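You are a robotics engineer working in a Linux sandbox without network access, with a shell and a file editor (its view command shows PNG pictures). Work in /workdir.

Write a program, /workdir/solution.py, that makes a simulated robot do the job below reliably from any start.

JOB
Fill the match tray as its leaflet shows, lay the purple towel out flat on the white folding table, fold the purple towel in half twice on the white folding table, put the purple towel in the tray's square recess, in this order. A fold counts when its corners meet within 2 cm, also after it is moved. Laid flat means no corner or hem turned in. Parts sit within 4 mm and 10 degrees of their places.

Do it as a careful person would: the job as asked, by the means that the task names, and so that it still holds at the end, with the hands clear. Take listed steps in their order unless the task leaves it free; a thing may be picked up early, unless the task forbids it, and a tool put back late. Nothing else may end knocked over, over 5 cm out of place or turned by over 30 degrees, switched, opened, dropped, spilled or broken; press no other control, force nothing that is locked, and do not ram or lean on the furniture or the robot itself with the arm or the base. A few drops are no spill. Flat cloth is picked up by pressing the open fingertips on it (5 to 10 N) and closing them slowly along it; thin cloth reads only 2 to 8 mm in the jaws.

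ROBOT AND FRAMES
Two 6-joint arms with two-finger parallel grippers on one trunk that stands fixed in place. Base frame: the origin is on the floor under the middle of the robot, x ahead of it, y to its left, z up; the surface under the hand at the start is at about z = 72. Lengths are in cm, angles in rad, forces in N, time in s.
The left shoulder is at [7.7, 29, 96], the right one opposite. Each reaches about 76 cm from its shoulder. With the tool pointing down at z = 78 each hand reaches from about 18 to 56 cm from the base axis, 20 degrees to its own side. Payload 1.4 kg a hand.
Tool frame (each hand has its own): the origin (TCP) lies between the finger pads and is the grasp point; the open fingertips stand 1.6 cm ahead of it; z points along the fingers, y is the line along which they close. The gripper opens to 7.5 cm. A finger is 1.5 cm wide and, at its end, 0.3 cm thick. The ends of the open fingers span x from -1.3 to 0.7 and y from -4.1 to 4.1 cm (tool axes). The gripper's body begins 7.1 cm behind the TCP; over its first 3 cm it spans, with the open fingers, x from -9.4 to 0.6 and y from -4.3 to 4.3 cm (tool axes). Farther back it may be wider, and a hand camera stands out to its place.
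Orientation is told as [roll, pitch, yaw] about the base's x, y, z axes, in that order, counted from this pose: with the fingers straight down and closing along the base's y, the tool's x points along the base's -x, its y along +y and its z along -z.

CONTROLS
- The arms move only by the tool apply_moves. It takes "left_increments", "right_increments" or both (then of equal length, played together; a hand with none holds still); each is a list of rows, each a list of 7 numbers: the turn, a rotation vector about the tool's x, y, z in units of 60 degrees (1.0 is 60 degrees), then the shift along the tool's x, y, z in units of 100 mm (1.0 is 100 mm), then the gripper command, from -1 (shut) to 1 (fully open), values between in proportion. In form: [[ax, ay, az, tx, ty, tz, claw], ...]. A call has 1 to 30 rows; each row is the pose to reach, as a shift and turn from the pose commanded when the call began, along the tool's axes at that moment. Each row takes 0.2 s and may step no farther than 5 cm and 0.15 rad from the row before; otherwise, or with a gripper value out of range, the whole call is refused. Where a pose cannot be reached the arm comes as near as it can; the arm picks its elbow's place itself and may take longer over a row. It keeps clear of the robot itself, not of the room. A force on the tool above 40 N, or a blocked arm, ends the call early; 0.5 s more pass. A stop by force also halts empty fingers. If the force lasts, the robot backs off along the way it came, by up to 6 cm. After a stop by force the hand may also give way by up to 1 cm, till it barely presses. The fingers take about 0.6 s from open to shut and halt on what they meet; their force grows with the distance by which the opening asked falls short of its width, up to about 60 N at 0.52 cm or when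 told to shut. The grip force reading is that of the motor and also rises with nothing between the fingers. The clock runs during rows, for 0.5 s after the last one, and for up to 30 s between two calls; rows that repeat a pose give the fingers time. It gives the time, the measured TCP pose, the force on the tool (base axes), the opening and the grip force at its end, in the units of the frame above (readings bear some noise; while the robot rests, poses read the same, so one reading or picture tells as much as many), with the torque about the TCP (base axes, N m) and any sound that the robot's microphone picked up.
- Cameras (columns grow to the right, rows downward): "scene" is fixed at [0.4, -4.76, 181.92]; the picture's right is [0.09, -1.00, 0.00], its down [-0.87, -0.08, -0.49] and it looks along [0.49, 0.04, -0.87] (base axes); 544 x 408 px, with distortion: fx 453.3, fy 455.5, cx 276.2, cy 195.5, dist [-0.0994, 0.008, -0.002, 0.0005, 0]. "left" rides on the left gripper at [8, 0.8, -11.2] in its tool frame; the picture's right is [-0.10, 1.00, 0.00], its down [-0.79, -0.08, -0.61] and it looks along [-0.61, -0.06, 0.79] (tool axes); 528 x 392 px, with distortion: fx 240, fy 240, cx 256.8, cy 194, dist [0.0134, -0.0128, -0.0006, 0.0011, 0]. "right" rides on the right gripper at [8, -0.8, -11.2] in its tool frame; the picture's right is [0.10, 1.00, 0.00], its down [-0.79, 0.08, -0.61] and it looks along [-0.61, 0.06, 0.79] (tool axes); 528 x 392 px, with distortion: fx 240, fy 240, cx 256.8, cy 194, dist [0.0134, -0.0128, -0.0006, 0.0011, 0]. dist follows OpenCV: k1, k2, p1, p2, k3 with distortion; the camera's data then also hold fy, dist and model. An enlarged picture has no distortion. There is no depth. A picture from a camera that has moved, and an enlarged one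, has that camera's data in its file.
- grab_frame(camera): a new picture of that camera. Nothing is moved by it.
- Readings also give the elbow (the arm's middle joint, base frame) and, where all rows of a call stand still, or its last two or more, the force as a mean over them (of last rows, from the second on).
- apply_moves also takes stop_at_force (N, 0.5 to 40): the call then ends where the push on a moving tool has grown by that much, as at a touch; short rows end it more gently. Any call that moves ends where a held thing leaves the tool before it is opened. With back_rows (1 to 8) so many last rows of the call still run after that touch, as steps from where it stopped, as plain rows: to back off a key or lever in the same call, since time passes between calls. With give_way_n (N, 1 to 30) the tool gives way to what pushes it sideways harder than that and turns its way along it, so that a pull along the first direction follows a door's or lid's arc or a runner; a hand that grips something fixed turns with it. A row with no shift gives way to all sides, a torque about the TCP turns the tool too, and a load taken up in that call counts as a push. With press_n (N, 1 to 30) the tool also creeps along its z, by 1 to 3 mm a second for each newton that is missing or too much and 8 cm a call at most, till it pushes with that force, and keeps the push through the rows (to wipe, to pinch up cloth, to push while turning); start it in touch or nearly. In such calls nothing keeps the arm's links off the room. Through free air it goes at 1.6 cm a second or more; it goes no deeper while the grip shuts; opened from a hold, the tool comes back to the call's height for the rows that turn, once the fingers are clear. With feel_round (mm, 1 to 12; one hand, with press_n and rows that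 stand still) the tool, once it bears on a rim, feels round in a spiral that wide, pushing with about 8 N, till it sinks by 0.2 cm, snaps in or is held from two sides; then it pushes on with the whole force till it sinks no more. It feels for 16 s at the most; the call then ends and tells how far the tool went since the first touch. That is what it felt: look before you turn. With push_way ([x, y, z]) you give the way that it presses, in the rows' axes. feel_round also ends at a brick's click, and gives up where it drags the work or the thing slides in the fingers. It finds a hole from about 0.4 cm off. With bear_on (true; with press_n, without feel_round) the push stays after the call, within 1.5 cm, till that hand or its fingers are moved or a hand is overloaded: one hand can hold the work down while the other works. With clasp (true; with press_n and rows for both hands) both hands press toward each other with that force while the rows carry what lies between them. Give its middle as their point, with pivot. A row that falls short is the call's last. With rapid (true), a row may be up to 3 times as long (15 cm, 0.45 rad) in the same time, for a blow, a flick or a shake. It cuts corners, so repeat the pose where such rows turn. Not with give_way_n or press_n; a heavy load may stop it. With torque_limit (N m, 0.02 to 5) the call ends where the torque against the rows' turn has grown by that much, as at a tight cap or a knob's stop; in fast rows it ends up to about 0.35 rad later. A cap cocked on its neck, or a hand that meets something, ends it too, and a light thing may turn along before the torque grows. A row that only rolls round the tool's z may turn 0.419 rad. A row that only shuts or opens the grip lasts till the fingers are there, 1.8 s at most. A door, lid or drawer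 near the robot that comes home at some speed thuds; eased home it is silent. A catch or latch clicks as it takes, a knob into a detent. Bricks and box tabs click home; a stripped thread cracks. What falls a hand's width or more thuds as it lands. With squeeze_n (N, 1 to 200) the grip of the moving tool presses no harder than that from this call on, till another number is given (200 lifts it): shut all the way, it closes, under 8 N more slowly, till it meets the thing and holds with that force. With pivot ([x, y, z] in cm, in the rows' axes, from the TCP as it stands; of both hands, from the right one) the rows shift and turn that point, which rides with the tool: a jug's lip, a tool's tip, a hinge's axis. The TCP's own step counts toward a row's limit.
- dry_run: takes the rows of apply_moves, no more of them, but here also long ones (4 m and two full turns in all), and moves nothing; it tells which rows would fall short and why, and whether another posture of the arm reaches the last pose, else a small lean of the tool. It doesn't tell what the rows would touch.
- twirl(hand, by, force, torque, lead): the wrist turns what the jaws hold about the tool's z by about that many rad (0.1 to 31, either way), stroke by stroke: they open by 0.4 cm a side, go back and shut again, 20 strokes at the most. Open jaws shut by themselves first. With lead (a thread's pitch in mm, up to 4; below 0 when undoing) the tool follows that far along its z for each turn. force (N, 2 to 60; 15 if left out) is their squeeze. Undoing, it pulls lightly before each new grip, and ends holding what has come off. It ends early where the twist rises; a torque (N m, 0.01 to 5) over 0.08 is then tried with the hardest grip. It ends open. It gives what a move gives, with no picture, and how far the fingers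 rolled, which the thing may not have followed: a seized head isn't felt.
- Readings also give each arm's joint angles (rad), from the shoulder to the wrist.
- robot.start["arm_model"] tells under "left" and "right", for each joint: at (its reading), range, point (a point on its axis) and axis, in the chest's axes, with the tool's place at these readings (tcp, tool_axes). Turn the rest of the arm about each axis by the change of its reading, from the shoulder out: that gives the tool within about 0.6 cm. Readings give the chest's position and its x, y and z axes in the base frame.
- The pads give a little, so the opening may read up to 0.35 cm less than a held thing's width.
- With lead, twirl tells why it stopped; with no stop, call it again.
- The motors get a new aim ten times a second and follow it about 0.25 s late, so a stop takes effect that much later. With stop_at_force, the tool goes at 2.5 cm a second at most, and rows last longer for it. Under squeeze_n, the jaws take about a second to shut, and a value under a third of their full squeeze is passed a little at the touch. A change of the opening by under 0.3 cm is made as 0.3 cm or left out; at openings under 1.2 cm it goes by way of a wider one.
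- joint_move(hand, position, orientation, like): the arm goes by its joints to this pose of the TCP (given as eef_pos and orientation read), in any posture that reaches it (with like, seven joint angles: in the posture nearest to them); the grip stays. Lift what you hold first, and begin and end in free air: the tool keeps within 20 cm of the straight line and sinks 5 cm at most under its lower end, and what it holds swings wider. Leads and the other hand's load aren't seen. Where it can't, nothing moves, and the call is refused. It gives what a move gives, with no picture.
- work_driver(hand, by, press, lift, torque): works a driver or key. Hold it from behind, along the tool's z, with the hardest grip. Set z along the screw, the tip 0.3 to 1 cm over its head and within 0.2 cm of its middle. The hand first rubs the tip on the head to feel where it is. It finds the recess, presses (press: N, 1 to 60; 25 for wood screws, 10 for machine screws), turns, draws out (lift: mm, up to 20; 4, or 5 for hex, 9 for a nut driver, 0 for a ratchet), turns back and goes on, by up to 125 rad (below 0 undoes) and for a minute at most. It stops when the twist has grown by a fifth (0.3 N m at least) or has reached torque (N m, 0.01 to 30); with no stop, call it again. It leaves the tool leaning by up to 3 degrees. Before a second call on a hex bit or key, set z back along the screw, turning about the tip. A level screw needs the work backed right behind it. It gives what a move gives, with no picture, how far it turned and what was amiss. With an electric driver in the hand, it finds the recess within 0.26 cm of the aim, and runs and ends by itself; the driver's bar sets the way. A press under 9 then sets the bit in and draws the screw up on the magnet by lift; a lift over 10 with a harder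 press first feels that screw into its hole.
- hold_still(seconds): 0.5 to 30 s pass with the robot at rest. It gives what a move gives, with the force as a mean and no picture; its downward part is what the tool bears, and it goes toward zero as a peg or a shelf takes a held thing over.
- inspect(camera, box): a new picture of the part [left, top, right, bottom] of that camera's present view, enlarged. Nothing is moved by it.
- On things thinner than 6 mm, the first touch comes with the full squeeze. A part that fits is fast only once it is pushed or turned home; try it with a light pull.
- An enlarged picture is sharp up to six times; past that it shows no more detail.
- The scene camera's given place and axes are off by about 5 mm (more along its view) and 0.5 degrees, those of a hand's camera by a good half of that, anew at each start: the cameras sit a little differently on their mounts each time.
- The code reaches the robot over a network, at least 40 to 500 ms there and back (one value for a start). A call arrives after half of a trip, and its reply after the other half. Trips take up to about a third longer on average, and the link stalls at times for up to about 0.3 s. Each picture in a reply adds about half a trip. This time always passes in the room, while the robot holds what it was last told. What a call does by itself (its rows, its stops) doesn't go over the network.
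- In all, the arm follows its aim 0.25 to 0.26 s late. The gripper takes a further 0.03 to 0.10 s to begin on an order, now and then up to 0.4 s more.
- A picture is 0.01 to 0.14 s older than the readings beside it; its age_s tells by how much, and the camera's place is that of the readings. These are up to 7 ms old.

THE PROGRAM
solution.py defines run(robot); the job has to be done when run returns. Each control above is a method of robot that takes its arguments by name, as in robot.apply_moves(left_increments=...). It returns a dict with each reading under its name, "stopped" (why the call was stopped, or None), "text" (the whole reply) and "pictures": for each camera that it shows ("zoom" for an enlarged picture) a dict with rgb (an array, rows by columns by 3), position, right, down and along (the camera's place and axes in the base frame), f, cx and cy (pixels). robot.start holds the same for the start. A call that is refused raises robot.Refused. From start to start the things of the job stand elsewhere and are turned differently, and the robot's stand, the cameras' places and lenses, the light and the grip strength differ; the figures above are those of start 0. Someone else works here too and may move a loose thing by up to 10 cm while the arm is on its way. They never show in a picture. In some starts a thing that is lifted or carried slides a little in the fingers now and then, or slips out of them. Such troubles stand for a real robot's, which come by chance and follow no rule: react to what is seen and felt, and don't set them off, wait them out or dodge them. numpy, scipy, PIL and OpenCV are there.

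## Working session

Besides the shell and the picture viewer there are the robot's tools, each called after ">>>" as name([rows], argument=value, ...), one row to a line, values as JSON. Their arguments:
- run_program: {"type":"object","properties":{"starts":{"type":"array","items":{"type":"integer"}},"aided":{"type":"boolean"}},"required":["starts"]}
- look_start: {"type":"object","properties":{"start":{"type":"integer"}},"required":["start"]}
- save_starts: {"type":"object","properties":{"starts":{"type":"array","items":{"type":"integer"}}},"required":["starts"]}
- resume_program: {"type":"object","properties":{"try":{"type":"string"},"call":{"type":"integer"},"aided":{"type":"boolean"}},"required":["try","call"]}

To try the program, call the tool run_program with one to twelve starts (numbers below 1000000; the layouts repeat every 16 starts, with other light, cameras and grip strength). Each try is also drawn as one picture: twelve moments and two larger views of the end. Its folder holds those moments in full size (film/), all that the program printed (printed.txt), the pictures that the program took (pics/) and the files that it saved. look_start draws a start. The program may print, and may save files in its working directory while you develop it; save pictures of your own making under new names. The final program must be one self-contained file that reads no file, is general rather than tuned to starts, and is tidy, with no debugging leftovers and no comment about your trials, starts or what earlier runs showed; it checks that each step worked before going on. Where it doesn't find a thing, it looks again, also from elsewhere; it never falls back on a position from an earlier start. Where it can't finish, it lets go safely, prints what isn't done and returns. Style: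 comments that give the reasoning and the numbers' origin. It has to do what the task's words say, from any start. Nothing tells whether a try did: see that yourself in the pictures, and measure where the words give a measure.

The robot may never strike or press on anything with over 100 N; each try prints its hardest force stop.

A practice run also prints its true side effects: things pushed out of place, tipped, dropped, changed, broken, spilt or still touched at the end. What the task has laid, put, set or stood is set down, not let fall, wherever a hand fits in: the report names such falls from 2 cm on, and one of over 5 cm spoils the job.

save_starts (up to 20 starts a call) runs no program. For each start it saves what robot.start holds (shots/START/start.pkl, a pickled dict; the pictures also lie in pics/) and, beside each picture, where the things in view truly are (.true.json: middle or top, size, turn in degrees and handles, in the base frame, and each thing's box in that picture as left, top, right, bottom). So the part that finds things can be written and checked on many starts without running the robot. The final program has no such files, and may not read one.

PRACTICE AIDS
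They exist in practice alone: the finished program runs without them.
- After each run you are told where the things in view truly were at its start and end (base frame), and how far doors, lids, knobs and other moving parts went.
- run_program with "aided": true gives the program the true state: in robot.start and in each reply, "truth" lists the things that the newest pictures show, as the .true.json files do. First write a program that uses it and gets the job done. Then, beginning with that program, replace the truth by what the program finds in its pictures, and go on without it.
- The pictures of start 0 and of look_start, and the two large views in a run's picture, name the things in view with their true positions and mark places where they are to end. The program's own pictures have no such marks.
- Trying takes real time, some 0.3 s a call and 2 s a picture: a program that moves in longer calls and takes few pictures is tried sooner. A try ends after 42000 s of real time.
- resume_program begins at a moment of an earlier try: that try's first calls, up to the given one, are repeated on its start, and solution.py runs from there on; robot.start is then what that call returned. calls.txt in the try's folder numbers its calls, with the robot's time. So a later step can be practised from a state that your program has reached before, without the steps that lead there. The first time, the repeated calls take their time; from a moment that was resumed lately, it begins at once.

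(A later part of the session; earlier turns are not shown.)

```bash
cd /workdir && cat src/20_rig.py
```

```text
# ------------------------------------------------------------------------------------------------------ the rig

OPEN = 7.5
# Friction holds a joint until its command leads the reading by this much, going down and going up
# (measured with small steps of each joint; the values are kept up to date as the arm moves).
DEAD_BAND = np.array([[-4.5, -16.0, -9.0, -9.0, -9.0, -6.0], [4.5, 11.5, 7.0, 8.0, 9.0, 6.0]]) / 1000
STIFFNESS = np.array([60.0, 61.0, 60.0, 19.0, 19.0, 19.0])     # N m per rad of lead, from pressing on the table
# Against its readings each arm's mount is pitched up, and its joints sag by as much. The readings are true at one
# pose, with the fingers down and this far from the shoulder. All three were measured with pictures and touches.
MOUNT, SAG, TRUE_AT = rot([0, -1.4 * DEG, 0]), np.array([0, 1.25, 0.4, -0.4, 0, 0]) * DEG, np.array([34.0, 0.0, -2.0])
# The outline of an open finger in the tool's axes, measured on enlarged side views of the gripper:
# z, the least and the greatest x, and the thickness there.
FINGER = np.array([[1.6, -0.45, 0.65, 0.3], [-1.0, -2.9, 0.7, 0.8], [-3.0, -4.8, 0.75, 1.5], [-4.2, -6.3, 0.8, 1.9],
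                   [-5.3, -9.5, 0.8, 2.2], [-6.3, -9.5, 0.8, 2.3]])
TIP = FINGER[0, 0]


def finger_corners(opening, sign):
    return np.array([[x, sign * (opening / 2 + y), z] for z, x0, x1, thick in FINGER for x in (x0, x1)
                     for y in (0, thick)])


class Arm:
    """One arm. Its poses are true ones: the readings plus the joint offsets and the shift found by calibration."""

    def __init__(self, side, start):
        self.side = side
        self.trim(SAG, 0.0)
        self.band = DEAD_BAND.copy()
        self.opening = OPEN
        self.take(start)
        self.picture = start['pictures'][side]
        self.white = table_white(self.picture['rgb'])
        view = View(self.picture, self.white)
        p, R = self.command = forward(side, self.read)
        self.eye, self.eye_axes = self.given_eye = (view.c - p) @ R, R.T @ view.R
        self.command_known = False

    def take(self, reply):
        """Keeps a reply's readings. The tool's pose has more digits than the joint angles, so they come from it."""
        R = Rotation.from_euler('xyz', reply[self.side + '_orientation']).as_matrix() @ DOWN
        self.read = solve(self.side, np.array(reply[self.side + '_eef_pos'], float), R)[0]
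        self.gap = float(reply[self.side + '_finger_gap'])
        self.force = np.array(reply.get(self.side + '_mean force', reply[self.side + '_ft_force']), float)

    def trim(self, offset, error):
        """Sets the joints' offsets, and the shift that leaves only this error where the readings are true."""
        home = SHOULDER[self.side] + TRUE_AT
        self.offset = offset
        self.shift = home + error - MOUNT @ forward(self.side, solve(self.side, home, DOWN)[0] + offset)[0]

    def skeleton(self, read):
        points, R = skeleton(self.side, read + self.offset)
        return points @ MOUNT.T + self.shift, MOUNT @ R

    def pose_at(self, read):
        points, R = self.skeleton(read)
        return points[-1], R

    def joints(self, p, R):
        """What the joints read at a true pose, and how far the arm is stretched there."""
        q, stretch = solve(self.side, (p - self.shift) @ MOUNT, MOUNT.T @ R)
        return q - self.offset, stretch

    @property
    def pose(self):
        return (*self.pose_at(self.read), self.opening)

    def slack(self, p, R):
        """How far (rad) a pose is from the nearest joint limit or from the straight arm; below 0 it is out of reach."""
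        q, stretch = self.joints(p, R)
        return min((q - LIMITS[:, 0]).min(), (LIMITS[:, 1] - q).min(), (0.995 - stretch) * 8)

    def eased(self, p, R):
        """The axes R, with the fingers leaning outward as much more as the wrist's range and the arm's length need."""
        for _ in range(25):
            q, stretch = self.joints(p, R)
            excess = max((q[3] - LIMITS[3, 1] + 0.03) / 3, (stretch - 0.993) * 2)
            if excess < 3e-4:
                break
            R = rot(min(excess, 0.1) * toward(q[0] - math.pi / 2)) @ R
        return R

    def pushing(self, p, R, force):
        """The pose to ask for so that the tool, stopped at (p, R), pushes with this force. The joints are springs."""
        q = self.joints(p, R)[0]
        levers = np.array([self.pose_at(q + 1e-4 * joint)[0] - self.pose_at(q)[0] for joint in np.eye(6)]) / 1e-2
        return self.pose_at(q + levers @ force / STIFFNESS)

    def path(self, *stops, step=3.0, rows=1):
        """Rows from the present pose through the stops, each (place, axes) or (place, axes, opening)."""
        result = [self.pose]
        for stop in stops:
            result += glide(result[-1], (np.asarray(stop[0], float), *stop[1:], result[-1][2])[:3], step, rows)
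        return result[1:]

    def swing(self, p, R, opening=None, start=None):
        """Rows to a pose with all joints turning evenly, for long ways through free air."""
        start = start or self.pose
        q0, q1 = (self.joints(place, self.eased(place, axes))[0] for place, axes in (start[:2], (p, R)))
        coarse = [self.pose_at(q0 + t * (q1 - q0)) for t in np.linspace(0, 1, 7)]
        n = math.ceil(sum(max(norm(b[0] - a[0]) / 3.4, norm(rotvec(a[1].T @ b[1])) / 0.1)
                          for a, b in zip(coarse, coarse[1:]))) + 1
        poses = [self.pose_at(q0 + ease(t) * (q1 - q0)) for t in np.arange(1, n + 1) / n]
        floor = min(start[0][2], p[2])
        return [(at(place, max(place[2], floor)), axes, start[2] if opening is None else opening) for place, axes in poses]

    def commands(self, rows):
        """The poses to command for these rows: each joint leads by its dead band in the way that it turns."""
        low, high = self.band
        lead = np.clip(solve(self.side, *self.command)[0] - self.read, low, high)
        before, result = self.read, []
        for p, R, opening in rows:
            q = self.joints(p, self.eased(p, R))[0]
            lead = np.clip(lead + (q - before) / 0.003 * (high - low), low, high)
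            result.append((*forward(self.side, np.clip(q + lead, *(0.995 * LIMITS.T))), opening))
            before = q
        return result

    def learn(self, before):
        """After a free move, what a joint still lags behind its command is the edge of its dead band."""
        lead = solve(self.side, *self.command)[0] - self.read
        for j, moved in enumerate(self.read - before):
            edge = int(moved > 0)
            if 0.003 < abs(moved) < 0.12 and abs(lead[j] - self.band[edge, j]) < 0.008:
                self.band[edge, j] += 0.35 * (lead[j] - self.band[edge, j])

    def camera(self, p, R, view=None):
        """A view (by default a blank one) with its camera where it is when the tool has this pose."""
        view = copy.copy(view or View(self.picture, self.white))
        view.c, view.R = p + R @ self.eye, R @ self.eye_axes
        return view

    def finger_mask(self, view, grow=0.15):
        """Where the fingers and the gripper's body cover a picture of this hand, with a margin of grow cm."""
        mask = np.zeros(view.rgb.shape[:2], np.uint8)
        local = self.camera(np.zeros(3), np.eye(3), view)
        body = np.array(list(itertools.product((-9.5, 0.9), (-6.5, 6.5), (-6.0, -9.0))))
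        pieces = [finger_corners(self.gap, sign)[i:i + 8] for sign in (-1, 1) for i in range(0, 20, 4)]
        for corners in pieces + [body]:
            cv2.fillConvexPoly(mask, cv2.convexHull(np.round(local.project(corners)).astype(np.int32)), 1)
        size = 2 * round(grow * local.scale(np.zeros(3))) + 1
        return cv2.dilate(mask, np.ones((size, size), np.uint8))


class Rig:
    """The robot: two arms and three cameras."""

    def __init__(self, robot):
        self.robot = robot
        self.arms = {side: Arm(side, robot.start) for side in SIDES}
        picture = robot.start['pictures']['scene']
        self.white = table_white(picture['rgb'])
        self.scene = View(picture, self.white)

    def take(self, reply):
        for arm in self.arms.values():
            arm.take(reply)
        return reply

    def move(self, paths, touching=False, **options):
        """Plays the rows of one or both arms, {arm: rows}. Returns why it stopped early, or None."""
        count = max(len(rows) for rows in paths.values())
        tracks = {arm: [(*arm.command, arm.opening)] + arm.commands(rows + rows[-1:] * (count - len(rows)))
                  for arm, rows in paths.items()}
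        i = 1
        while i < len(next(iter(tracks.values()))):
            # The lead can make a row longer than the 5 cm and 0.15 rad allowed; such rows are halved.
            if any(norm(t[i][0] - t[i - 1][0]) > 4.9 or norm(rotvec(t[i][1].T @ t[i - 1][1])) > 0.135
                   for t in tracks.values()):
                for track in tracks.values():
                    track.insert(i, halfway(track[i - 1], track[i]))
            else:
                i += 1
        before = {arm: arm.read for arm in paths}
        done = 1
        while done < i:
            # A call ends after 30 rows, or at 1.4 rad from its start, where turn vectors begin to overstate a step.
            end = done + 1
            while end < min(i, done + 30) and all(norm(rotvec(t[done - 1][1].T @ t[end][1])) < 1.4
                                                  for t in tracks.values()):
                end += 1
            stopped = self.play({arm: track[done:end] for arm, track in tracks.items()}, touching, options)
            if stopped:
                return stopped
            done = end
        if not touching:
            for arm in paths:
                arm.learn(before[arm])
        return None

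    def play(self, tracks, touching, options):
        for arm, track in tracks.items():
            p0, R0 = arm.command
            options = {**options, arm.side + '_increments': [
                [*map(float, rotvec(R0.T @ R) / (60 * DEG)), *map(float, (p - p0) @ R0 / 10),
                 float(np.clip(2 * opening / OPEN - 1, -1, 1))] for p, R, opening in track]}
        stopped = self.take(self.robot.apply_moves(**options))['stopped']
        for arm, track in tracks.items():
            arm.command, arm.opening = track[-1][:2], track[-1][2]
            if not touching and abs(solve(arm.side, *arm.command)[0] - arm.read).max() > 0.08:
                stopped = stopped or 'fell short'
        for arm in tracks:
            if stopped:
                # The robot has changed the commanded pose by itself; it lies near the reading.
                arm.command, arm.command_known = forward(arm.side, arm.read + arm.band.mean(0)), False
        return stopped

    def renew(self, arm):
        """Makes the commanded pose known exactly, by commanding the present one outright. For free air only."""
        if not arm.command_known:
            p, R = forward(arm.side, arm.read)
            angles = Rotation.from_matrix(R @ DOWN).as_euler('xyz')
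            try:
                self.take(self.robot.joint_move(hand=arm.side, position=p.tolist(), orientation=angles.tolist()))
            except self.robot.Refused:
                return
            arm.command, arm.command_known = (p, R), True

    def settle(self, arm, p, R, within=0.15, tries=2):
        """Trims the last millimetres that friction has left."""
        for _ in range(tries):
            now = arm.pose
            if norm(now[0] - p) < within and norm(rotvec(now[1].T @ R)) < 0.02:
                break
            self.move({arm: arm.path((p, R), step=0.6, rows=2)})

    def look(self, arm=None, around=None, margin=0.0):
        """A new picture of a hand's camera, or of the scene camera; enlarged around some points if they are given."""
        name = arm.side if arm else 'scene'
        whole = arm.camera(*arm.pose[:2]) if arm else self.scene
        box = None
        if around is not None:
            pixels = np.clip(whole.project(np.reshape(around, (-1, 3))), 0, whole.size)
            grow = margin * whole.scale(np.reshape(around, (-1, 3)).mean(0))
            # Enlarging adds detail up to six times; the box gets the picture's own shape and stays inside it.
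            half = max(((np.ptp(pixels, axis=0) / 2 + grow) / whole.size).max(), 0.5 / 6) * whole.size
            if half[0] < 0.42 * whole.size[0]:
                middle = np.clip((pixels.min(0) + pixels.max(0)) / 2, half, whole.size - half)
                box = [int(round(value)) for value in (*(middle - half), *(middle + half))]
        if box:
            picture = self.robot.inspect(camera=name, box=box)['pictures']['zoom']
        else:
            picture = self.robot.grab_frame(camera=name)['pictures'][name]
        view = View(picture, arm.white if arm else self.white)
        if arm:
            # An arm may still be settling when its move has ended, so the picture's own reading counts.
            R = view.R @ arm.given_eye[1].T
            arm.read = solve(arm.side, view.c - R @ arm.given_eye[0], R)[0]
            whole = arm.camera(*arm.pose[:2], view)
        view.c, view.R = whole.c, whole.R
        view.hidden = arm.finger_mask(view) if arm else self.arms_mask(view)
        return view

    def arms_mask(self, view, postures=None):
        """Where the arms cover a scene picture, drawn as rows of balls that hold links, motors and hand cameras."""
        mask = np.zeros(view.rgb.shape[:2], np.uint8)
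        for arm, read in (postures or {arm: arm.read for arm in self.arms.values()}).items():
            points, R = arm.skeleton(read)
            tcp = points[-1]
            links = [(points[0] - 10 * UP, points[0], 4.5), (points[0], points[1], 5.0), (points[1], points[2], 6.0),
                     (points[2], points[3], 6.0), (points[3], tcp + R @ [-4.4, 0, -8], 4.0),
                     (tcp + R @ [-4.4, 0, -5], tcp + R @ [-4.4, 0, -8], 7.0), (tcp + R @ [0, 4, 1], tcp + R @ [0, -4, 1], 1.5),
                     (tcp + R @ [-4.4, 0, -12.5], tcp + R @ [8.8, 0, -12.1], 2.0)]
            for a, b, radius in links:
                beads = np.linspace(a, b, 2 + int(2 * norm(b - a) / radius))
                for bead, pixel in zip(beads, np.clip(view.project(beads), -9000, 9000).astype(int).tolist()):
                    if unit(bead - view.c) @ view.R[:, 2] > 0.4:
                        cv2.circle(mask, pixel, int(min(radius * view.scale(bead), 2000)) + 1, 1, -1)
        return mask

    def park(self, *arms, clear=None):
        """Swings arms out to their own sides; given points, to where they hide the least of the ground between them."""
        paths = {}
        for arm in arms:
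            yaws = np.array([70, 40, 5, 120] if clear is not None else [70]) * DEG * (1 if arm.side == 'left' else -1)
            poses = [(at(SHOULDER[arm.side] + 26 * toward(yaw), 97.0), attitude(yaw, 10 * DEG)) for yaw in yaws]
            if clear is not None:
                ground = np.zeros(self.scene.rgb.shape[:2], np.uint8)
                cv2.fillConvexPoly(ground, cv2.convexHull(self.scene.project(clear).astype(np.int32)), 1)
                poses.sort(key=lambda pose: round(
                    20 * (ground & self.arms_mask(self.scene, {arm: arm.joints(*pose)[0]})).sum()
                    / max(ground.sum(), 1)))
            if norm(poses[0][0] - arm.pose[0]) > 2:
                paths[arm] = self.over(arm, *poses[0])
        if paths:
            self.move(in_turns(paths)[1])

    def over(self, arm, p, R, opening=None, height=85.0):
        """Rows that rise to a height above everything on the table, swing across and come straight down to a pose."""
        def aloft(place, axes):
            stops = [place + max(0.0, height - place[2]) * way_up(axes)]
            if stops[0][0] < 32 and stops[0][2] < 92:
                stops.append(np.array([32, *stops[0][1:]]))     # the hand turns only where it can't meet the shelf
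            return stops

        start, p = arm.pose, np.asarray(p, float)
        if norm((p - start[0])[:2]) < 3 and norm(rotvec(R.T @ start[1])) < 0.2:
            return arm.path((p, R, start[2] if opening is None else opening))
        rows = arm.path(*[(stop, start[1]) for stop in aloft(*start[:2]) if norm(stop - start[0]) > 1])
        *down, top = [p] + [stop for stop in aloft(p, R) if norm(stop - p) > 0.5]
        rows += arm.swing(top, R, opening, rows[-1] if rows else None)
        for stop in reversed(down):
            rows += glide(rows[-1], (stop, R, rows[-1][2]), 2.5, 2)
        return rows

    def go(self, arm, p, R, opening=None, height=85.0):
        """Takes one arm to a pose by way of free air, after parking the other one."""
        self.park(*(other for other in self.arms.values() if other is not arm))
        self.renew(arm)
        return self.move({arm: self.over(arm, p, R, opening, height)})

    def grip(self, openings, rows=1, **options):
        """Moves only the fingers, {arm: opening}."""
        return self.play({arm: [(*arm.command, opening)] * rows for arm, opening in openings.items()}, True, options)


def way_up(R):
    """The step for each cm of rise: straight up, but out from under the shelf if the fingers lean toward the robot."""
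    return np.array([max(0.0, R[0, 2] / R[2, 2]), 0.0, 1.0])


def halfway(a, b):
    return (a[0] + b[0]) / 2, a[1] @ rot(rotvec(a[1].T @ b[1]) / 2), b[2]
```

```bash
cd /workdir && cat src/30_tray.py
```

```text
# -------------------------------------------------------------------------------------------------- edge fitting

def search_edges(view, outline, reach, contrast):
    """Looks for a model's edges in a picture, up to reach (cm) across each of them.

    outline holds points, their tangents and the directions that lead out of the thing. contrast(inner, outer, deep)
    rates a step between two colours, given the pixels a little farther inside as well. Returns which points were
    found, their pixels and the edges' normals in the picture.
    """
    points, tangents, outward = outline
    pixels = view.project(points)
    normals = (view.project(points + 0.02 * tangents) - pixels)[:, ::-1] * [1, -1]
    normals *= np.sign(((view.project(points + 0.02 * outward) - pixels) * normals).sum(1, keepdims=True))
    normals /= np.maximum(np.linalg.norm(normals, axis=1, keepdims=True), 1e-9)
    span = max(reach * view.scale(points.mean(0)), 2.5)
    steps = np.linspace(-span, span, 2 * min(int(span * 3), 40) + 1)
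    line = pixels[:, None] + normals[:, None] * steps[None, :, None]
    half = normals[:, None] * max(0.8, span / 30)
    strength = contrast(sample(view.smooth, line - half), sample(view.smooth, line + half), line - 3 * half)
    strength *= view.shows(line) & (sample(view.hidden, line) == 0)
    best = np.clip(strength.argmax(1), 1, len(steps) - 2)
    a, b, c = (strength[np.arange(len(points)), best + k] for k in (-1, 0, 1))
    found = (b > 0.04) & (b >= np.maximum(a, c)) & (np.minimum(a, c) > 0) & (sample(view.hidden, pixels) == 0)
    shift = steps[best] + (steps[1] - steps[0]) * (c - a) / (2 * np.maximum(2 * b - a - c, 1e-6))
    return found, pixels + normals * shift[:, None], normals


def fit_edges(model, guess, spread, reaches, contrast):
    """Fits model(x) -> (view, outline) to the picture's edges; spread tells how far x may be from its guess.

    Returns x, and the share of the outline's points in sight that lie on an edge.
    """
    x = guess = np.array(guess, float)
    for reach in reaches:
        view, outline = model(x)
        found, pixels, normals = search_edges(view, outline, reach, contrast)
        scale = view.scale(outline[0].mean(0))
        grain = max(0.5, 0.015 * scale)     # how well one edge point is known, in pixels

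        def misfit(x):
            view, outline = model(x)
            return np.r_[((view.project(outline[0]) - pixels) * normals).sum(1)[found] / grain, (x - guess) / spread]

        def loss(z):
            # Edge points that are far off are outliers and lose their weight; the guess keeps its pull.
            k = np.r_[np.full(found.sum(), max(1.0, reach * scale / 6 / grain) ** 2), np.full(len(x), 1e6)]
            return np.array([k * np.log1p(z / k), 1 / (1 + z / k), np.zeros(len(z))])

        result = least_squares(misfit, x, loss=loss, x_scale=spread, max_nfev=12)
        x = result.x
    view, outline = model(x)
    pixels = view.project(outline[0])
    in_sight = (view.shows(pixels) & (sample(view.hidden, pixels) == 0)).sum()
    return x, (abs(result.fun[:-len(x)]) < 2.5).sum() / max(in_sight, min(0.3 * len(pixels), 36))


def ring(centre, radius, count):
    """The outline of a level circle."""
    outward = np.array([toward(2 * math.pi * (i + 0.5) / count) for i in range(count)])
    return np.array([centre + radius * outward, np.cross(UP, outward), outward])


def oblong(centre, half, step, yaw=0.0):
    """The outline of a level rectangle, without its very corners."""
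    sides = []
    for i in range(4):
        out, along = toward(yaw + i * math.pi / 2), toward(yaw + (i + 1) * math.pi / 2)
        length = half[1 - i % 2]
        shares = np.linspace(-1, 1, max(4, round(2 * length / step))) * (length - min(0.4, 0.25 * length))
        sides += [[centre + half[i % 2] * out + share * along, along, out] for share in shares]
    return np.array(sides).transpose(1, 0, 2)


# ----------------------------------------------------------------------------------------------------- the tray
# In the tray's own axes u runs along it toward the pockets and v to the left. The measures were taken from enlarged
# pictures. Each hole is (u, v, radius or half width, square or not), named after what the leaflet puts in it.

TRAY_HALF, TRAY_TOP, TRAY_FLOOR = (16.8, 10.6), TABLE + 1.8, TABLE + 0.4
RECESS_U, RECESS_HALF = -6.5, (9.5, 9.8)
HOLES = {'white ball': (6.8, 7.0, 2.2, False), 'red ball': (6.8, 0.0, 2.2, False),
         'yellow ball': (6.8, -7.0, 2.2, False), 'blue chalk': (13.8, 8.5, 1.3, True),
         'green chalk': (13.8, 4.1, 1.3, True), 'timer': (13.8, -0.2, 1.3, False), 'pick': (13.8, -4.1, 0.9, False),
         'shaper': (13.8, -8.3, 1.5, False)}


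def tray_outline():
    """All edges of the tray's top in its own axes, and which of them are the outer ones."""
    inner = [oblong(at((RECESS_U, 0), TRAY_TOP), RECESS_HALF, 0.7)]
    for u, v, size, square in HOLES.values():
        centre = at((u, v), TRAY_TOP)
        inner.append(oblong(centre, (size, size), 0.4) if square else ring(centre, size, 24))
    inner = np.concatenate(inner, 1) * np.array([1, 1, -1])[:, None, None]
    edges = np.concatenate([inner, oblong(at((0, 0), TRAY_TOP), TRAY_HALF, 0.7)], 1)
    return edges, np.arange(edges.shape[1]) >= inner.shape[1]


def woodiness(view):
    return view.tint(24, 13, 0.33, 0.16)


def purple(view):
    """Where the towel shows. Seen at a slant it has a pale sheen, so the limit follows how vivid it looks."""
    vivid = view.hsv[..., 1][view.tint(282, 30, 0.15, 0.2) > 0.5]
    return view.tint(282, 30, min(0.17, 0.42 * np.median(vivid)) if len(vivid) > 200 else 0.17, 0.1)


class Tray:
    EDGES, OUTER = tray_outline()

    def __init__(self, x, y, yaw):
        self.centre, self.yaw, self.axes = np.array([x, y, 0.0]), yaw, rot([0, 0, yaw])

    def point(self, u, v, z=TRAY_TOP):
        return self.centre + self.axes @ [u, v, z]

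    def local(self, points):
        return (np.asarray(points) - self.centre) @ self.axes

    def corners(self):
        return np.array([self.point(i * TRAY_HALF[0], j * TRAY_HALF[1]) for i in (-1, 1) for j in (-1, 1)])

    @staticmethod
    def spot(view, near=None):
        """The tray's rough pose, by laying its pattern of wood and felt over the picture at every turn; or None."""
        cell = 0.5
        chart = Chart(near.centre - 38, near.centre + 38, cell) if near else Chart((-10, -90), (110, 90), cell)
        seen = 1 - view.hidden.astype(np.float32)
        layers = [chart.draw(view, seen * layer, TRAY_TOP) for layer in (
            woodiness(view), view.tint(131, 24, 0.2, 0.1), ramp(view.hsv[..., 2], 0.5, 0.6) * (view.hsv[..., 1] < 0.15))]
        grid = Chart((-22, -22), (22.01, 22.01), cell).xy

        def match(yaw):
            u, v = np.moveaxis(grid @ rot([0, 0, yaw])[:2, :2], -1, 0)
            outside = np.maximum(abs(u) - TRAY_HALF[0], abs(v) - TRAY_HALF[1])
            felt = (abs(u - RECESS_U) < RECESS_HALF[0]) & (abs(v) < RECESS_HALF[1])
            for hole in HOLES.values():
                felt |= np.hypot(u - hole[0], v - hole[1]) < hole[2]
            body, rim = outside < 0, (outside > 0) & (outside < 2)
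            wood = body & ~felt
            patterns = wood - 0.5 * felt - 0.5 * rim, 1.0 * felt - wood - 0.5 * rim, 0.3 * rim - body
            brown, green, white = (cv2.filter2D(layer, -1, np.float32(pattern) * cell ** 2, borderType=cv2.BORDER_CONSTANT)
                                   for layer, pattern in zip(layers, patterns))
            # Green alone may be a shirt, so it counts only as far as there is wood with it.
            _, best, _, pixel = cv2.minMaxLoc(brown + np.minimum(green, 3 * brown) + white)
            return best, *chart.places(pixel), yaw

        best = max(map(match, near.yaw + np.arange(-5, 6) * 8 * DEG if near else np.arange(45) * 8 * DEG))
        best = max(map(match, best[3] + np.arange(-3, 4) * 1.5 * DEG))
        return Tray(*best[1:]) if best[0] > 150 else None      # the whole tray has 712 cm2

    def fit(self, view, turn, shift, reaches):
        """The view with its camera moved so that the tray, where it is taken to be, meets its edges in the picture.

        turn and shift tell how far the camera may be off. Also returns how much of the outline fits.
        """
        edges = self.EDGES @ self.axes.T
        edges[0] += self.centre
        # Where the tray's outer wall shows, its top edge is wood against wood.
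        used = ~(self.OUTER & (((view.c - edges[0]) * edges[2]).sum(1) > -1))
        edges, outer, wood = edges[:, used], self.OUTER[used, None], view.tint(18, 26, 0.13, 0.1)    # glare pales it

        def contrast(inner, beyond, deep):
            # Wood is redder than felt and shadow, and far less blue than the table.
            return np.where(outer, (beyond - inner)[..., 2], (inner - beyond)[..., 0]) * (sample(wood, deep) > 0.5)

        change, quality = fit_edges(lambda x: (view.moved(x), edges), np.zeros(6), np.repeat([turn, shift], 3),
                                    reaches, contrast)
        return view.moved(change), quality

    def as_seen(self, view, fitted):
        """Where the tray is if the camera is at view's place, given the view fitted to this tray."""
        turn = view.R @ fitted.R.T
        middle = view.c + turn @ (self.point(0, 0) - fitted.c)
        return Tray(middle[0], middle[1], heading(turn @ self.axes[:, 0]))


# -------------------------------------------------------------------------------------------------- calibration

APEX = np.array([0.68, 0.13, 1.53])     # the point of a fingertip that stands out in its hand's picture (y past the pad)
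WIDE = (1.3, 0.9, 0.5, 0.3, 0.15)       # search reaches (cm) after a rough guess


def vantage(arm, target, yaw, tilt, distance, off_axis=17 * DEG):
    """The tool pose that shows a point from that far away; by default where the fingers leave the picture free."""
    R = attitude(yaw, tilt)
    return target - R @ (distance * np.array([-math.sin(off_axis), 0, math.cos(off_axis)]) + arm.eye), R


def bare_table(*views, towel_too=False):
    """A chart of the table, and on it how far (cm) each place is from anything that is not plain, white table.

    With towel_too, the towel and its shadow count as table.
    """
    chart, bare = Chart((10, -70), (75, 80), 0.5), False
    for view in views:
        white = (view.hsv[..., 2] > 0.55) & (view.hsv[..., 1] < 0.2) & (view.hidden == 0)
        bare |= chart.draw(view, white.astype(np.float32), TABLE) > 0.6
        if towel_too:
            bare |= cv2.dilate(chart.draw(view, purple(view), TABLE), np.ones((7, 7), np.uint8)) > 0.5
    return chart, cv2.distanceTransform(np.pad(bare, 1).astype(np.uint8), cv2.DIST_L2, 5)[1:-1, 1:-1] * chart.cell


def fingertips(rig, arm):
    """Where the two open fingertips are in their hand's picture; None unless both stand against something plain."""
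    p, R, _ = arm.pose
    apexes = [APEX * [1, sign, 1] + [0, sign * arm.gap / 2, 0] for sign in (-1, 1)]
    view = arm.camera(np.zeros(3), np.eye(3), rig.look(arm, [p + R @ apex for apex in apexes], 1.6))
    value, pixels = view.hsv[..., 2], []
    grid = np.stack(np.meshgrid(*map(np.arange, view.size)), -1)
    for apex in apexes:
        expected, scale = view.project(apex), view.scale(apex)
        ahead = unit(view.project(apex + [0.05, 0, 0.1]) - expected)
        near = np.linalg.norm(grid - expected, axis=-1) < 1.4 * scale
        dark, bright = np.percentile(value[near], [4, 60])
        finger = (near & (value < (dark + bright) / 2)).astype(np.uint8)
        contours = cv2.findContours(finger, cv2.RETR_EXTERNAL, cv2.CHAIN_APPROX_NONE)[0]
        if bright - dark < 0.2 or not contours:
            return None
        contour = max(contours, key=cv2.contourArea)[:, 0].astype(float)
        reach = contour @ ahead
        tip = contour[reach > reach.max() - 0.06 * scale].mean(0)
        tip += ahead * (reach.max() + 0.5 - tip @ ahead)
        # A true tip is a wedge of about 100 degrees with nothing else dark around it.
        around = np.linalg.norm(grid - tip, axis=-1) < 0.5 * scale
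        if norm(tip - expected) > 1.1 * scale or not 0.23 < finger[around].mean() < 0.34:
            return None
        pixels.append(tip)
    # A shift of the camera moves both tips alike.
    apart = np.diff(pixels - view.project(apexes), axis=0)[0] / view.scale(apexes[0])
    return (view, np.array(apexes), np.array(pixels)) if abs(apart[0]) < 0.55 and abs(apart[1]) < 0.2 else None


def measure_fingertips(rig, arm, chart, room):
    """Holds the open fingers over the barest stretches of table until their tips have been measured."""
    options = []
    for turn, reach, tilt in itertools.product(range(-70, 71, 10), range(34, 66, 4), (0, 20)):
        target = at(SHOULDER[arm.side] + reach * toward(turn * DEG), TABLE)
        p, R = vantage(arm, target, turn * DEG, tilt * DEG, 29 + tilt / 2, 30 * DEG)
        if arm.slack(p, R) > 0.1 and p[0] > 27:
            behind = [target + k * (8 + tilt / 8) * R[:, 1] for k in (-1, 1)]
            options.append((min(sample(room, chart.pixels(behind)).min(), 8) - 0.02 * reach, p, R))
    options.sort(key=lambda option: -option[0])
    for _, p, R in options[:12:3]:
        rig.go(arm, p, R, OPEN)
        tips = fingertips(rig, arm)
        if tips:
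            return tips
    return None


def tray_postures(rig, arm, tray):
    """Safe tool poses that show the tray, near ones first, and as unlike each other as may be."""
    target = tray.point(2, 0)
    radial = heading(target - SHOULDER[arm.side])
    poses = []
    for distance in 29, 36, 44, 52, 60:
        for turn, tilt in itertools.product((0, -25, 25, -55, 55), (0, 12, 24, 36, 45)):
            p, R = vantage(arm, target, radial + turn * DEG, tilt * DEG, distance)
            if (85 < p[2] < 99 and arm.slack(p, R) > 0.12 and (p + R @ arm.eye)[2] > 93 and p[0] > 24
                    and tray.local(p)[0] < 12):
                poses.append((p, R))
        if len(poses) >= 10:
            break
    postures = np.array([arm.joints(*pose)[0] * [2, 2, 2, 1, 1, 0.6] for pose in poses])
    order = [0] if poses else []
    while len(order) < min(len(poses), 7):
        order.append(int(np.linalg.norm(postures[:, None] - postures[order], axis=-1).min(1).argmax()))
    return [poses[i] for i in order]


def calibrate(rig):
    """Finds the joints' offsets, the three cameras' true places and the tray, all from pictures of the tray.

    The readings are off by up to 6 degrees, but nearly all of that is one constant for each joint.
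    """
    left, right = rig.arms.values()
    tray = Tray.spot(rig.look())
    rig.park(left, right, clear=tray and tray.corners())
    overview = rig.look()
    tray = (Tray.spot(overview) or tray or search_with_hand(rig, right, Tray.spot)
            or search_with_hand(rig, left, Tray.spot))
    if tray is None:
        raise Trouble('the tray was not found')
    scene = rig.look(None, tray.corners(), 4.0)
    fitted, scene_quality = tray.fit(scene, 0.01, 0.7, WIDE)
    if scene_quality > 0.4:
        tray = tray.as_seen(scene, fitted)
    tips, sights = {}, []
    for arm in left, right:
        tips[arm] = measure_fingertips(rig, arm, *bare_table(overview))
        count = 0
        for p, R in tray_postures(rig, arm, tray):
            rig.go(arm, p, R)
            view = rig.look(arm, tray.corners(), 4.0)
            rough = Tray.spot(view, tray)
            if rough:
                fitted, quality = rough.fit(view, 0.08, 2.0, WIDE)
                if quality > 0.5:
                    sights.append((arm, arm.read, rough.local(fitted.c), rough.axes.T @ fitted.R))
                    count += 1
            if count == 3:
                break
        if count < 2:
            raise Trouble(f'the {arm.side} camera could not measure the tray')
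    seen, tray = tray.point(0, 0), adjust(rig, tray, sights, tips)
    # The hands may place the tray 3 cm from where the scene camera saw it, so that camera is first turned to match.
    aim = np.cross(unit(seen - scene.c), unit(tray.point(0, 0) - scene.c))
    fitted, quality = tray.fit(scene.moved(np.r_[aim, 0, 0, 0]), 0.01, 0.7, WIDE)
    if quality > 0.4:
        rig.scene.c, rig.scene.R = fitted.c, fitted.R
    return tray


def adjust(rig, tray, sights, tips):
    """Solves for the tray's pose and, for each arm, its joint offsets, its camera's place and the TCP's error."""
    arms = list(rig.arms.values())
    first = np.array([*tray.centre[:2], tray.yaw] + [0.0] * 30)
    # How far each may be off, as the task describes them: degrees at the wrist, yet only millimetres at the TCP.
    spread = np.array([0.9, 0.9, 0.009] + 2 * ([0.007] * 3 + [0.032] * 3 + [0.3] * 3 + [0.005] * 3 + [0.1] * 3))

    def unpack(x):
        copies = {arm: copy.copy(arm) for arm in arms}
        for (arm, other), own in zip(copies.items(), x[3:].reshape(2, 15)):
            other.eye, other.eye_axes = arm.eye + own[6:9], rot(own[9:12]) @ arm.eye_axes
            other.trim(SAG + own[:6], own[12:])
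        return Tray(*x[:3]), copies

    def misfit(x):
        tray, copies = unpack(x)
        errors = []
        for arm, read, place, axes in sights:
            p, R = copies[arm].pose_at(read)
            eye, eye_axes = p + R @ copies[arm].eye, R @ copies[arm].eye_axes
            sight = (TRAY_TOP * UP - place) @ axes
            # The joints' play leaves 1.2 mm and 0.25 degrees unexplained; a far, slanting view tells less.
            far = max(1.0, (norm(sight) / 30) ** 2)
            errors += [(eye + eye_axes @ sight - tray.point(0, 0)) / (0.12 + 0.002 * norm(sight) * far),
                       rotvec(tray.axes @ axes @ eye_axes.T) / (0.0045 * far)]
        for arm in arms:
            if tips[arm]:
                view, apexes, pixels = tips[arm]
                view = copies[arm].camera(np.zeros(3), np.eye(3), view)
                errors.append((view.project(apexes) - pixels).ravel() / view.scale(apexes[0]) / 0.015)
        errors = np.concatenate(errors)
        return np.r_[(x - first) / spread, errors / (1 + (errors / 3) ** 2) ** 0.25]     # outliers count for less

    tray, copies = unpack(least_squares(misfit, first, x_scale=spread).x)
    for arm, other in copies.items():
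        arm.offset, arm.shift, arm.eye, arm.eye_axes = other.offset, other.shift, other.eye, other.eye_axes
    return tray


def search_with_hand(rig, arm, find):
    """Sweeps a hand's camera over the table until find(view) gives something."""
    result = None
    for turn in 0, 35, 70:
        yaw = (turn - 10) * DEG * (-1 if arm.side == 'left' else 1)
        rig.go(arm, at(SHOULDER[arm.side] + 38 * toward(yaw), 97.0), attitude(yaw, 15 * DEG))
        result = find(rig.look(arm))
        if result:
            break
    return result
```

```bash
cd /workdir && cat src/40_parts.py
```

```text
# ---------------------------------------------------------------------------------------------- seeing the parts
# In the leaflet's order. Each part has its half width, its height, its colour (hue, spread, least saturation) and the
# prisms that make its outline: half width, lower and upper end, and whether it bears that colour. The prisms were
# fitted to enlarged pictures, so they allow for the rounded rims.

BALL = 3.075
CHALK = [(1.10, 2.4, 2.68, True), (1.18, 0.03, 2.35, False)]
KINDS = {
    'white ball': (BALL, 2 * BALL, None, []),
    'red ball': (BALL, 2 * BALL, (2, 13, 0.5), []),
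    'yellow ball': (BALL, 2 * BALL, (43, 12, 0.33), []),
    'blue chalk': (1.2, 2.7, (209, 18, 0.3), CHALK),
    'green chalk': (1.2, 2.7, (141, 20, 0.28), CHALK),
    'timer': (1.2, 5.0, (24, 10, 0.36), [(1.19, 4.5, 4.97, True), (1.19, 0.03, 0.5, True)]),
    'pick': (0.8, 4.2, (2, 13, 0.36), [(0.79, 3.0, 4.1, True), (0.78, 0.05, 2.9, False)]),
    'shaper': (1.4, 3.0, (43, 12, 0.28), [(1.39, 0.05, 2.92, True)]),
}


def hull_mask(view, points, margin=0.0):
    """The part of a picture that a convex body with these points covers, with a margin in cm."""
    mask = np.zeros(view.rgb.shape[:2], np.uint8)
    if ((points - view.c) @ view.R[:, 2]).max() > 1:
        hull = cv2.convexHull(np.clip(view.project(points), -9000, 9000).round().astype(np.int32))
        cv2.fillConvexPoly(mask, hull, 1)
        if margin:
            cv2.polylines(mask, [hull], True, 1, int(min(2 * margin * view.scale(points.mean(0)), 200)) + 1)
    return mask


def hull_area(pixels):
    """The area and the middle of the convex hull of some pixels."""
    m = cv2.moments(cv2.convexHull(np.reshape(pixels, (-1, 2)).astype(np.float32)))
    return m['m00'], np.array([m['m10'], m['m01']]) / max(m['m00'], 1e-9)


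class Part:
    """A part and what is known of it: its middle and its own axes (z is its upward axis), or None for both."""

    def __init__(self, name):
        self.name = name
        self.half, self.height, self.colour, self.prisms = KINDS[name]
        self.ball, self.square = not self.prisms, HOLES[name][3]
        self.centre = self.axes = None
        self.likeness, self.refuted = 0.0, []
        self.seated = False

    def seat(self, tray):
        """Where its middle belongs. A ball rests on the rim of its hole, the rest on the tray's floor."""
        u, v, size, _ = HOLES[self.name]
        return tray.point(u, v, TRAY_TOP + math.sqrt(BALL ** 2 - size ** 2) if self.ball else TRAY_FLOOR + self.height / 2)

    def tint(self, view):
        if not self.colour:
            return (ramp(view.hsv[..., 1], 0.4, 0.32) * ramp(view.hsv[..., 2], 0.3, 0.4)).astype(np.float32)
        tint = view.tint(*self.colour, 0.12)
        if self.name == 'shaper':   # its top is a dark disc in a brass ring that may glare, so its patches are filled in
            for blob in cv2.findContours((tint > 0.3).astype(np.uint8), cv2.RETR_EXTERNAL, cv2.CHAIN_APPROX_SIMPLE)[0]:
                if cv2.contourArea(blob) > 0.25 * hull_area(blob)[0]:
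                    cv2.fillConvexPoly(tint, cv2.convexHull(blob), 1.0)
        return tint

    def outline(self, eye):
        """The outline in the part's own axes as seen from the point eye, and which of its points are coloured."""
        if self.ball:
            way, share = unit(eye), BALL / norm(eye)
            across = unit(np.cross(way, [0.1, 1.0, 0.2]))
            edges = ring(np.zeros(3), BALL * math.sqrt(1 - share ** 2), 48) @ np.array([across, np.cross(way, across), way])
            edges[0] += way * BALL * share
            return edges, np.ones(48, bool)
        pieces, coloured = [], []
        for half, low, high, tinted in self.prisms:
            low, high = low - self.height / 2, high - self.height / 2
            rim = oblong(np.zeros(3), (half, half), 0.25) if self.square else ring(np.zeros(3), half, 36)
            near = ((eye - rim[0]) * rim[2]).sum(1) > 0
            # On the near side the outline follows the lower rim, on the far side the upper one.
            rim[0, :, 2] = np.where(near == (eye[2] > high), low, high)
            own = [rim if tinted else rim[:, near]]
            if self.square:
                radius = half * math.sqrt(2) - 0.05
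                sides = sorted((toward((i + 0.5) * math.pi / 2) for i in range(4)),
                               key=lambda side: wrap(heading(eye - radius * side) - heading(eye)))[::3]
            else:
                spread = math.acos(min(1.0, half / max(norm(eye[:2]), 1e-6)))
                sides, radius = [toward(heading(eye) + k * spread) for k in (-1, 1)], half
            if norm(eye[:2]) > 3 * half:
                own += [np.array([[at(radius * side, z)], [UP], [side]])
                        for side in sides for z in np.arange(low + 0.2, high - 0.15, 0.2)]
            pieces += own
            coloured += [tinted] * sum(piece.shape[1] for piece in own)
        return np.concatenate(pieces, 1), np.array(coloured)

    def contour(self, view, centre, axes, coloured_only=False):
        """Points on its outline when it lies so."""
        edges, coloured = self.outline((view.c - centre) @ axes)
        return centre + edges[0][coloured | (not coloured_only)] @ axes.T

    def fit(self, view, centre, axes, shift, turn, reaches):
        """Fits the outline to a picture, given how far the guess may be off in shift and turn (3 numbers each).

        Returns the middle, the axes and how much of the outline fits.
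        """
        tint = self.tint(view)
        if self.name in ('red ball', 'yellow ball', 'shaper'):   # a glossy rim mirrors the table and loses its colour
            tint = cv2.dilate(tint, np.ones((2 * round(0.3 * view.scale(centre)) + 1,) * 2, np.uint8))
        x = np.zeros(6)
        spread = np.maximum(np.r_[shift, turn], 1e-4)
        # The plain body is hard to tell from shadows, so it joins in only for the last, short search.
        for stage in reaches[:-1], reaches[-1:]:
            edges, coloured = self.outline((view.c - centre - x[:3]) @ rot(x[3:]) @ axes)
            if len(stage) > 1:
                edges, coloured = edges[:, coloured], coloured[coloured]

            def model(change):
                moved = edges @ (rot(change[3:]) @ axes).T
                moved[0] += centre + change[:3]
                return view, moved

            def contrast(inner, outer, deep):
                step = np.linalg.norm(inner - outer, axis=-1)
                if not self.colour:
                    return 3 * step * (sample(tint, deep) > 0.5)
                paler = np.linalg.norm(outer / (outer.sum(-1, keepdims=True) + 0.1)
                                       - inner / (inner.sum(-1, keepdims=True) + 0.1), axis=-1)
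                return np.where(coloured[:, None], (step + 2 * paler) / 3 * (sample(tint, deep) > 0.4), step)

            x, quality = fit_edges(model, x, spread, stage, contrast)
        return centre + x[:3], rot(x[3:]) @ axes, quality

    def sightings(self, view, blocked):
        """Where a picture may show the part standing on the table: a list of (likeness, middle, yaw)."""
        if not self.colour:
            return self.pale_sightings(view, blocked)
        mask = ((self.tint(view) > 0.5) & (blocked == 0)).astype(np.uint8)
        mask = cv2.morphologyEx(mask, cv2.MORPH_CLOSE, np.ones((3, 3), np.uint8))
        found = []
        for blob in cv2.findContours(mask, cv2.RETR_EXTERNAL, cv2.CHAIN_APPROX_NONE)[0]:
            area, middle = hull_area(blob)
            if area < 8 or view.rays(middle)[2] > -0.3:
                continue
            level = TABLE + self.height / 2
            centre, yaw = view.on_plane(middle, level), 0.0
            if self.square:
                top = view.on_plane(blob[:, 0], TABLE + self.height)[:, :2]
                yaw = cv2.minAreaRect(top.astype(np.float32))[2] * DEG
            for _ in range(2):
                expected, own = hull_area(view.project(self.contour(view, centre, rot([0, 0, yaw]), True)))
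                centre = centre + view.on_plane(middle, level) - view.on_plane(own, level)
            shape = hull_mask(view, self.contour(view, centre, rot([0, 0, yaw]), True))
            covered = cv2.fillConvexPoly(np.zeros_like(shape), cv2.convexHull(blob), 1)
            found.append(((shape & covered).sum() / max((shape | covered).sum(), 1), centre, yaw))
        return found

    def pale_sightings(self, view, blocked):
        """The white ball has no colour to go by, so every place is tried for a round, faint edge with white inside."""
        corners = view.on_plane([(0, 0), (view.size[0], 0), view.size, (0, view.size[1])], TABLE + BALL)
        chart = Chart(np.maximum(corners.min(0)[:2], (10, -75)), np.minimum(corners.max(0)[:2], (75, 75)), 0.3)
        centres = np.c_[chart.xy.reshape(-1, 2), np.full(chart.xy[..., 0].size, TABLE + BALL)]
        pale = self.tint(view) * (blocked == 0)
        centres = centres[sample(pale, view.project(centres)) > 0.5]
        if not len(centres):
            return []
        ways = (centres - view.c) / np.linalg.norm(centres - view.c, axis=1, keepdims=True)
        across = np.cross(ways, view.R[:, 1])
        across /= np.linalg.norm(across, axis=1, keepdims=True)
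        middle = view.project(centres)
        axes = [view.project(centres + BALL * d) - view.project(centres - BALL * d) for d in (across, np.cross(ways, across))]
        blur, logs = max(0.8, 0.12 * view.scale(np.median(centres, 0))), np.log(view.rgb + 0.1)
        detail = cv2.GaussianBlur(logs, (0, 0), blur) - cv2.GaussianBlur(logs, (0, 0), 3 * blur)    # no soft shadows
        gy, gx = np.gradient(detail, axis=(0, 1))
        # The edge's direction at twice its angle, so that it is the same for a light ball and a dark one.
        grain = np.dstack([(gx * gx - gy * gy).sum(-1), (2 * gx * gy).sum(-1)])
        grain /= (gx * gx + gy * gy).sum(-1, keepdims=True) + np.float32(0.003 / blur) ** 2
        score, inside = np.zeros(len(centres)), np.zeros(len(centres))
        for angle in np.arange(32) * math.pi / 16:
            spoke = (axes[0] * math.cos(angle) + axes[1] * math.sin(angle)) / 2
            tx, ty = (axes[1] * math.cos(angle) - axes[0] * math.sin(angle)).T
            a, b = sample(grain, middle + spoke).T
            agreement = (a * (ty * ty - tx * tx) - 2 * b * tx * ty) / (tx * tx + ty * ty)
            score += agreement * abs(agreement) / 32
            inside += (sample(pale, middle + 0.7 * spoke) + sample(pale, middle + 0.25 * spoke)) / 64
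        score *= ramp(inside, 0.6, 0.9)
        found = []
        for _ in range(3):
            best, place = score.max(), centres[score.argmax()]
            score[np.linalg.norm(centres - place, axis=1) < BALL] = 0
            if best > 0.3:
                centre, _, quality = self.fit(view, place, np.eye(3), [0.5, 0.5, 0.3], [0, 0, 0], (0.5, 0.3, 0.15))
                found.append(((best + quality) / 2, centre, 0.0))
        return found
```

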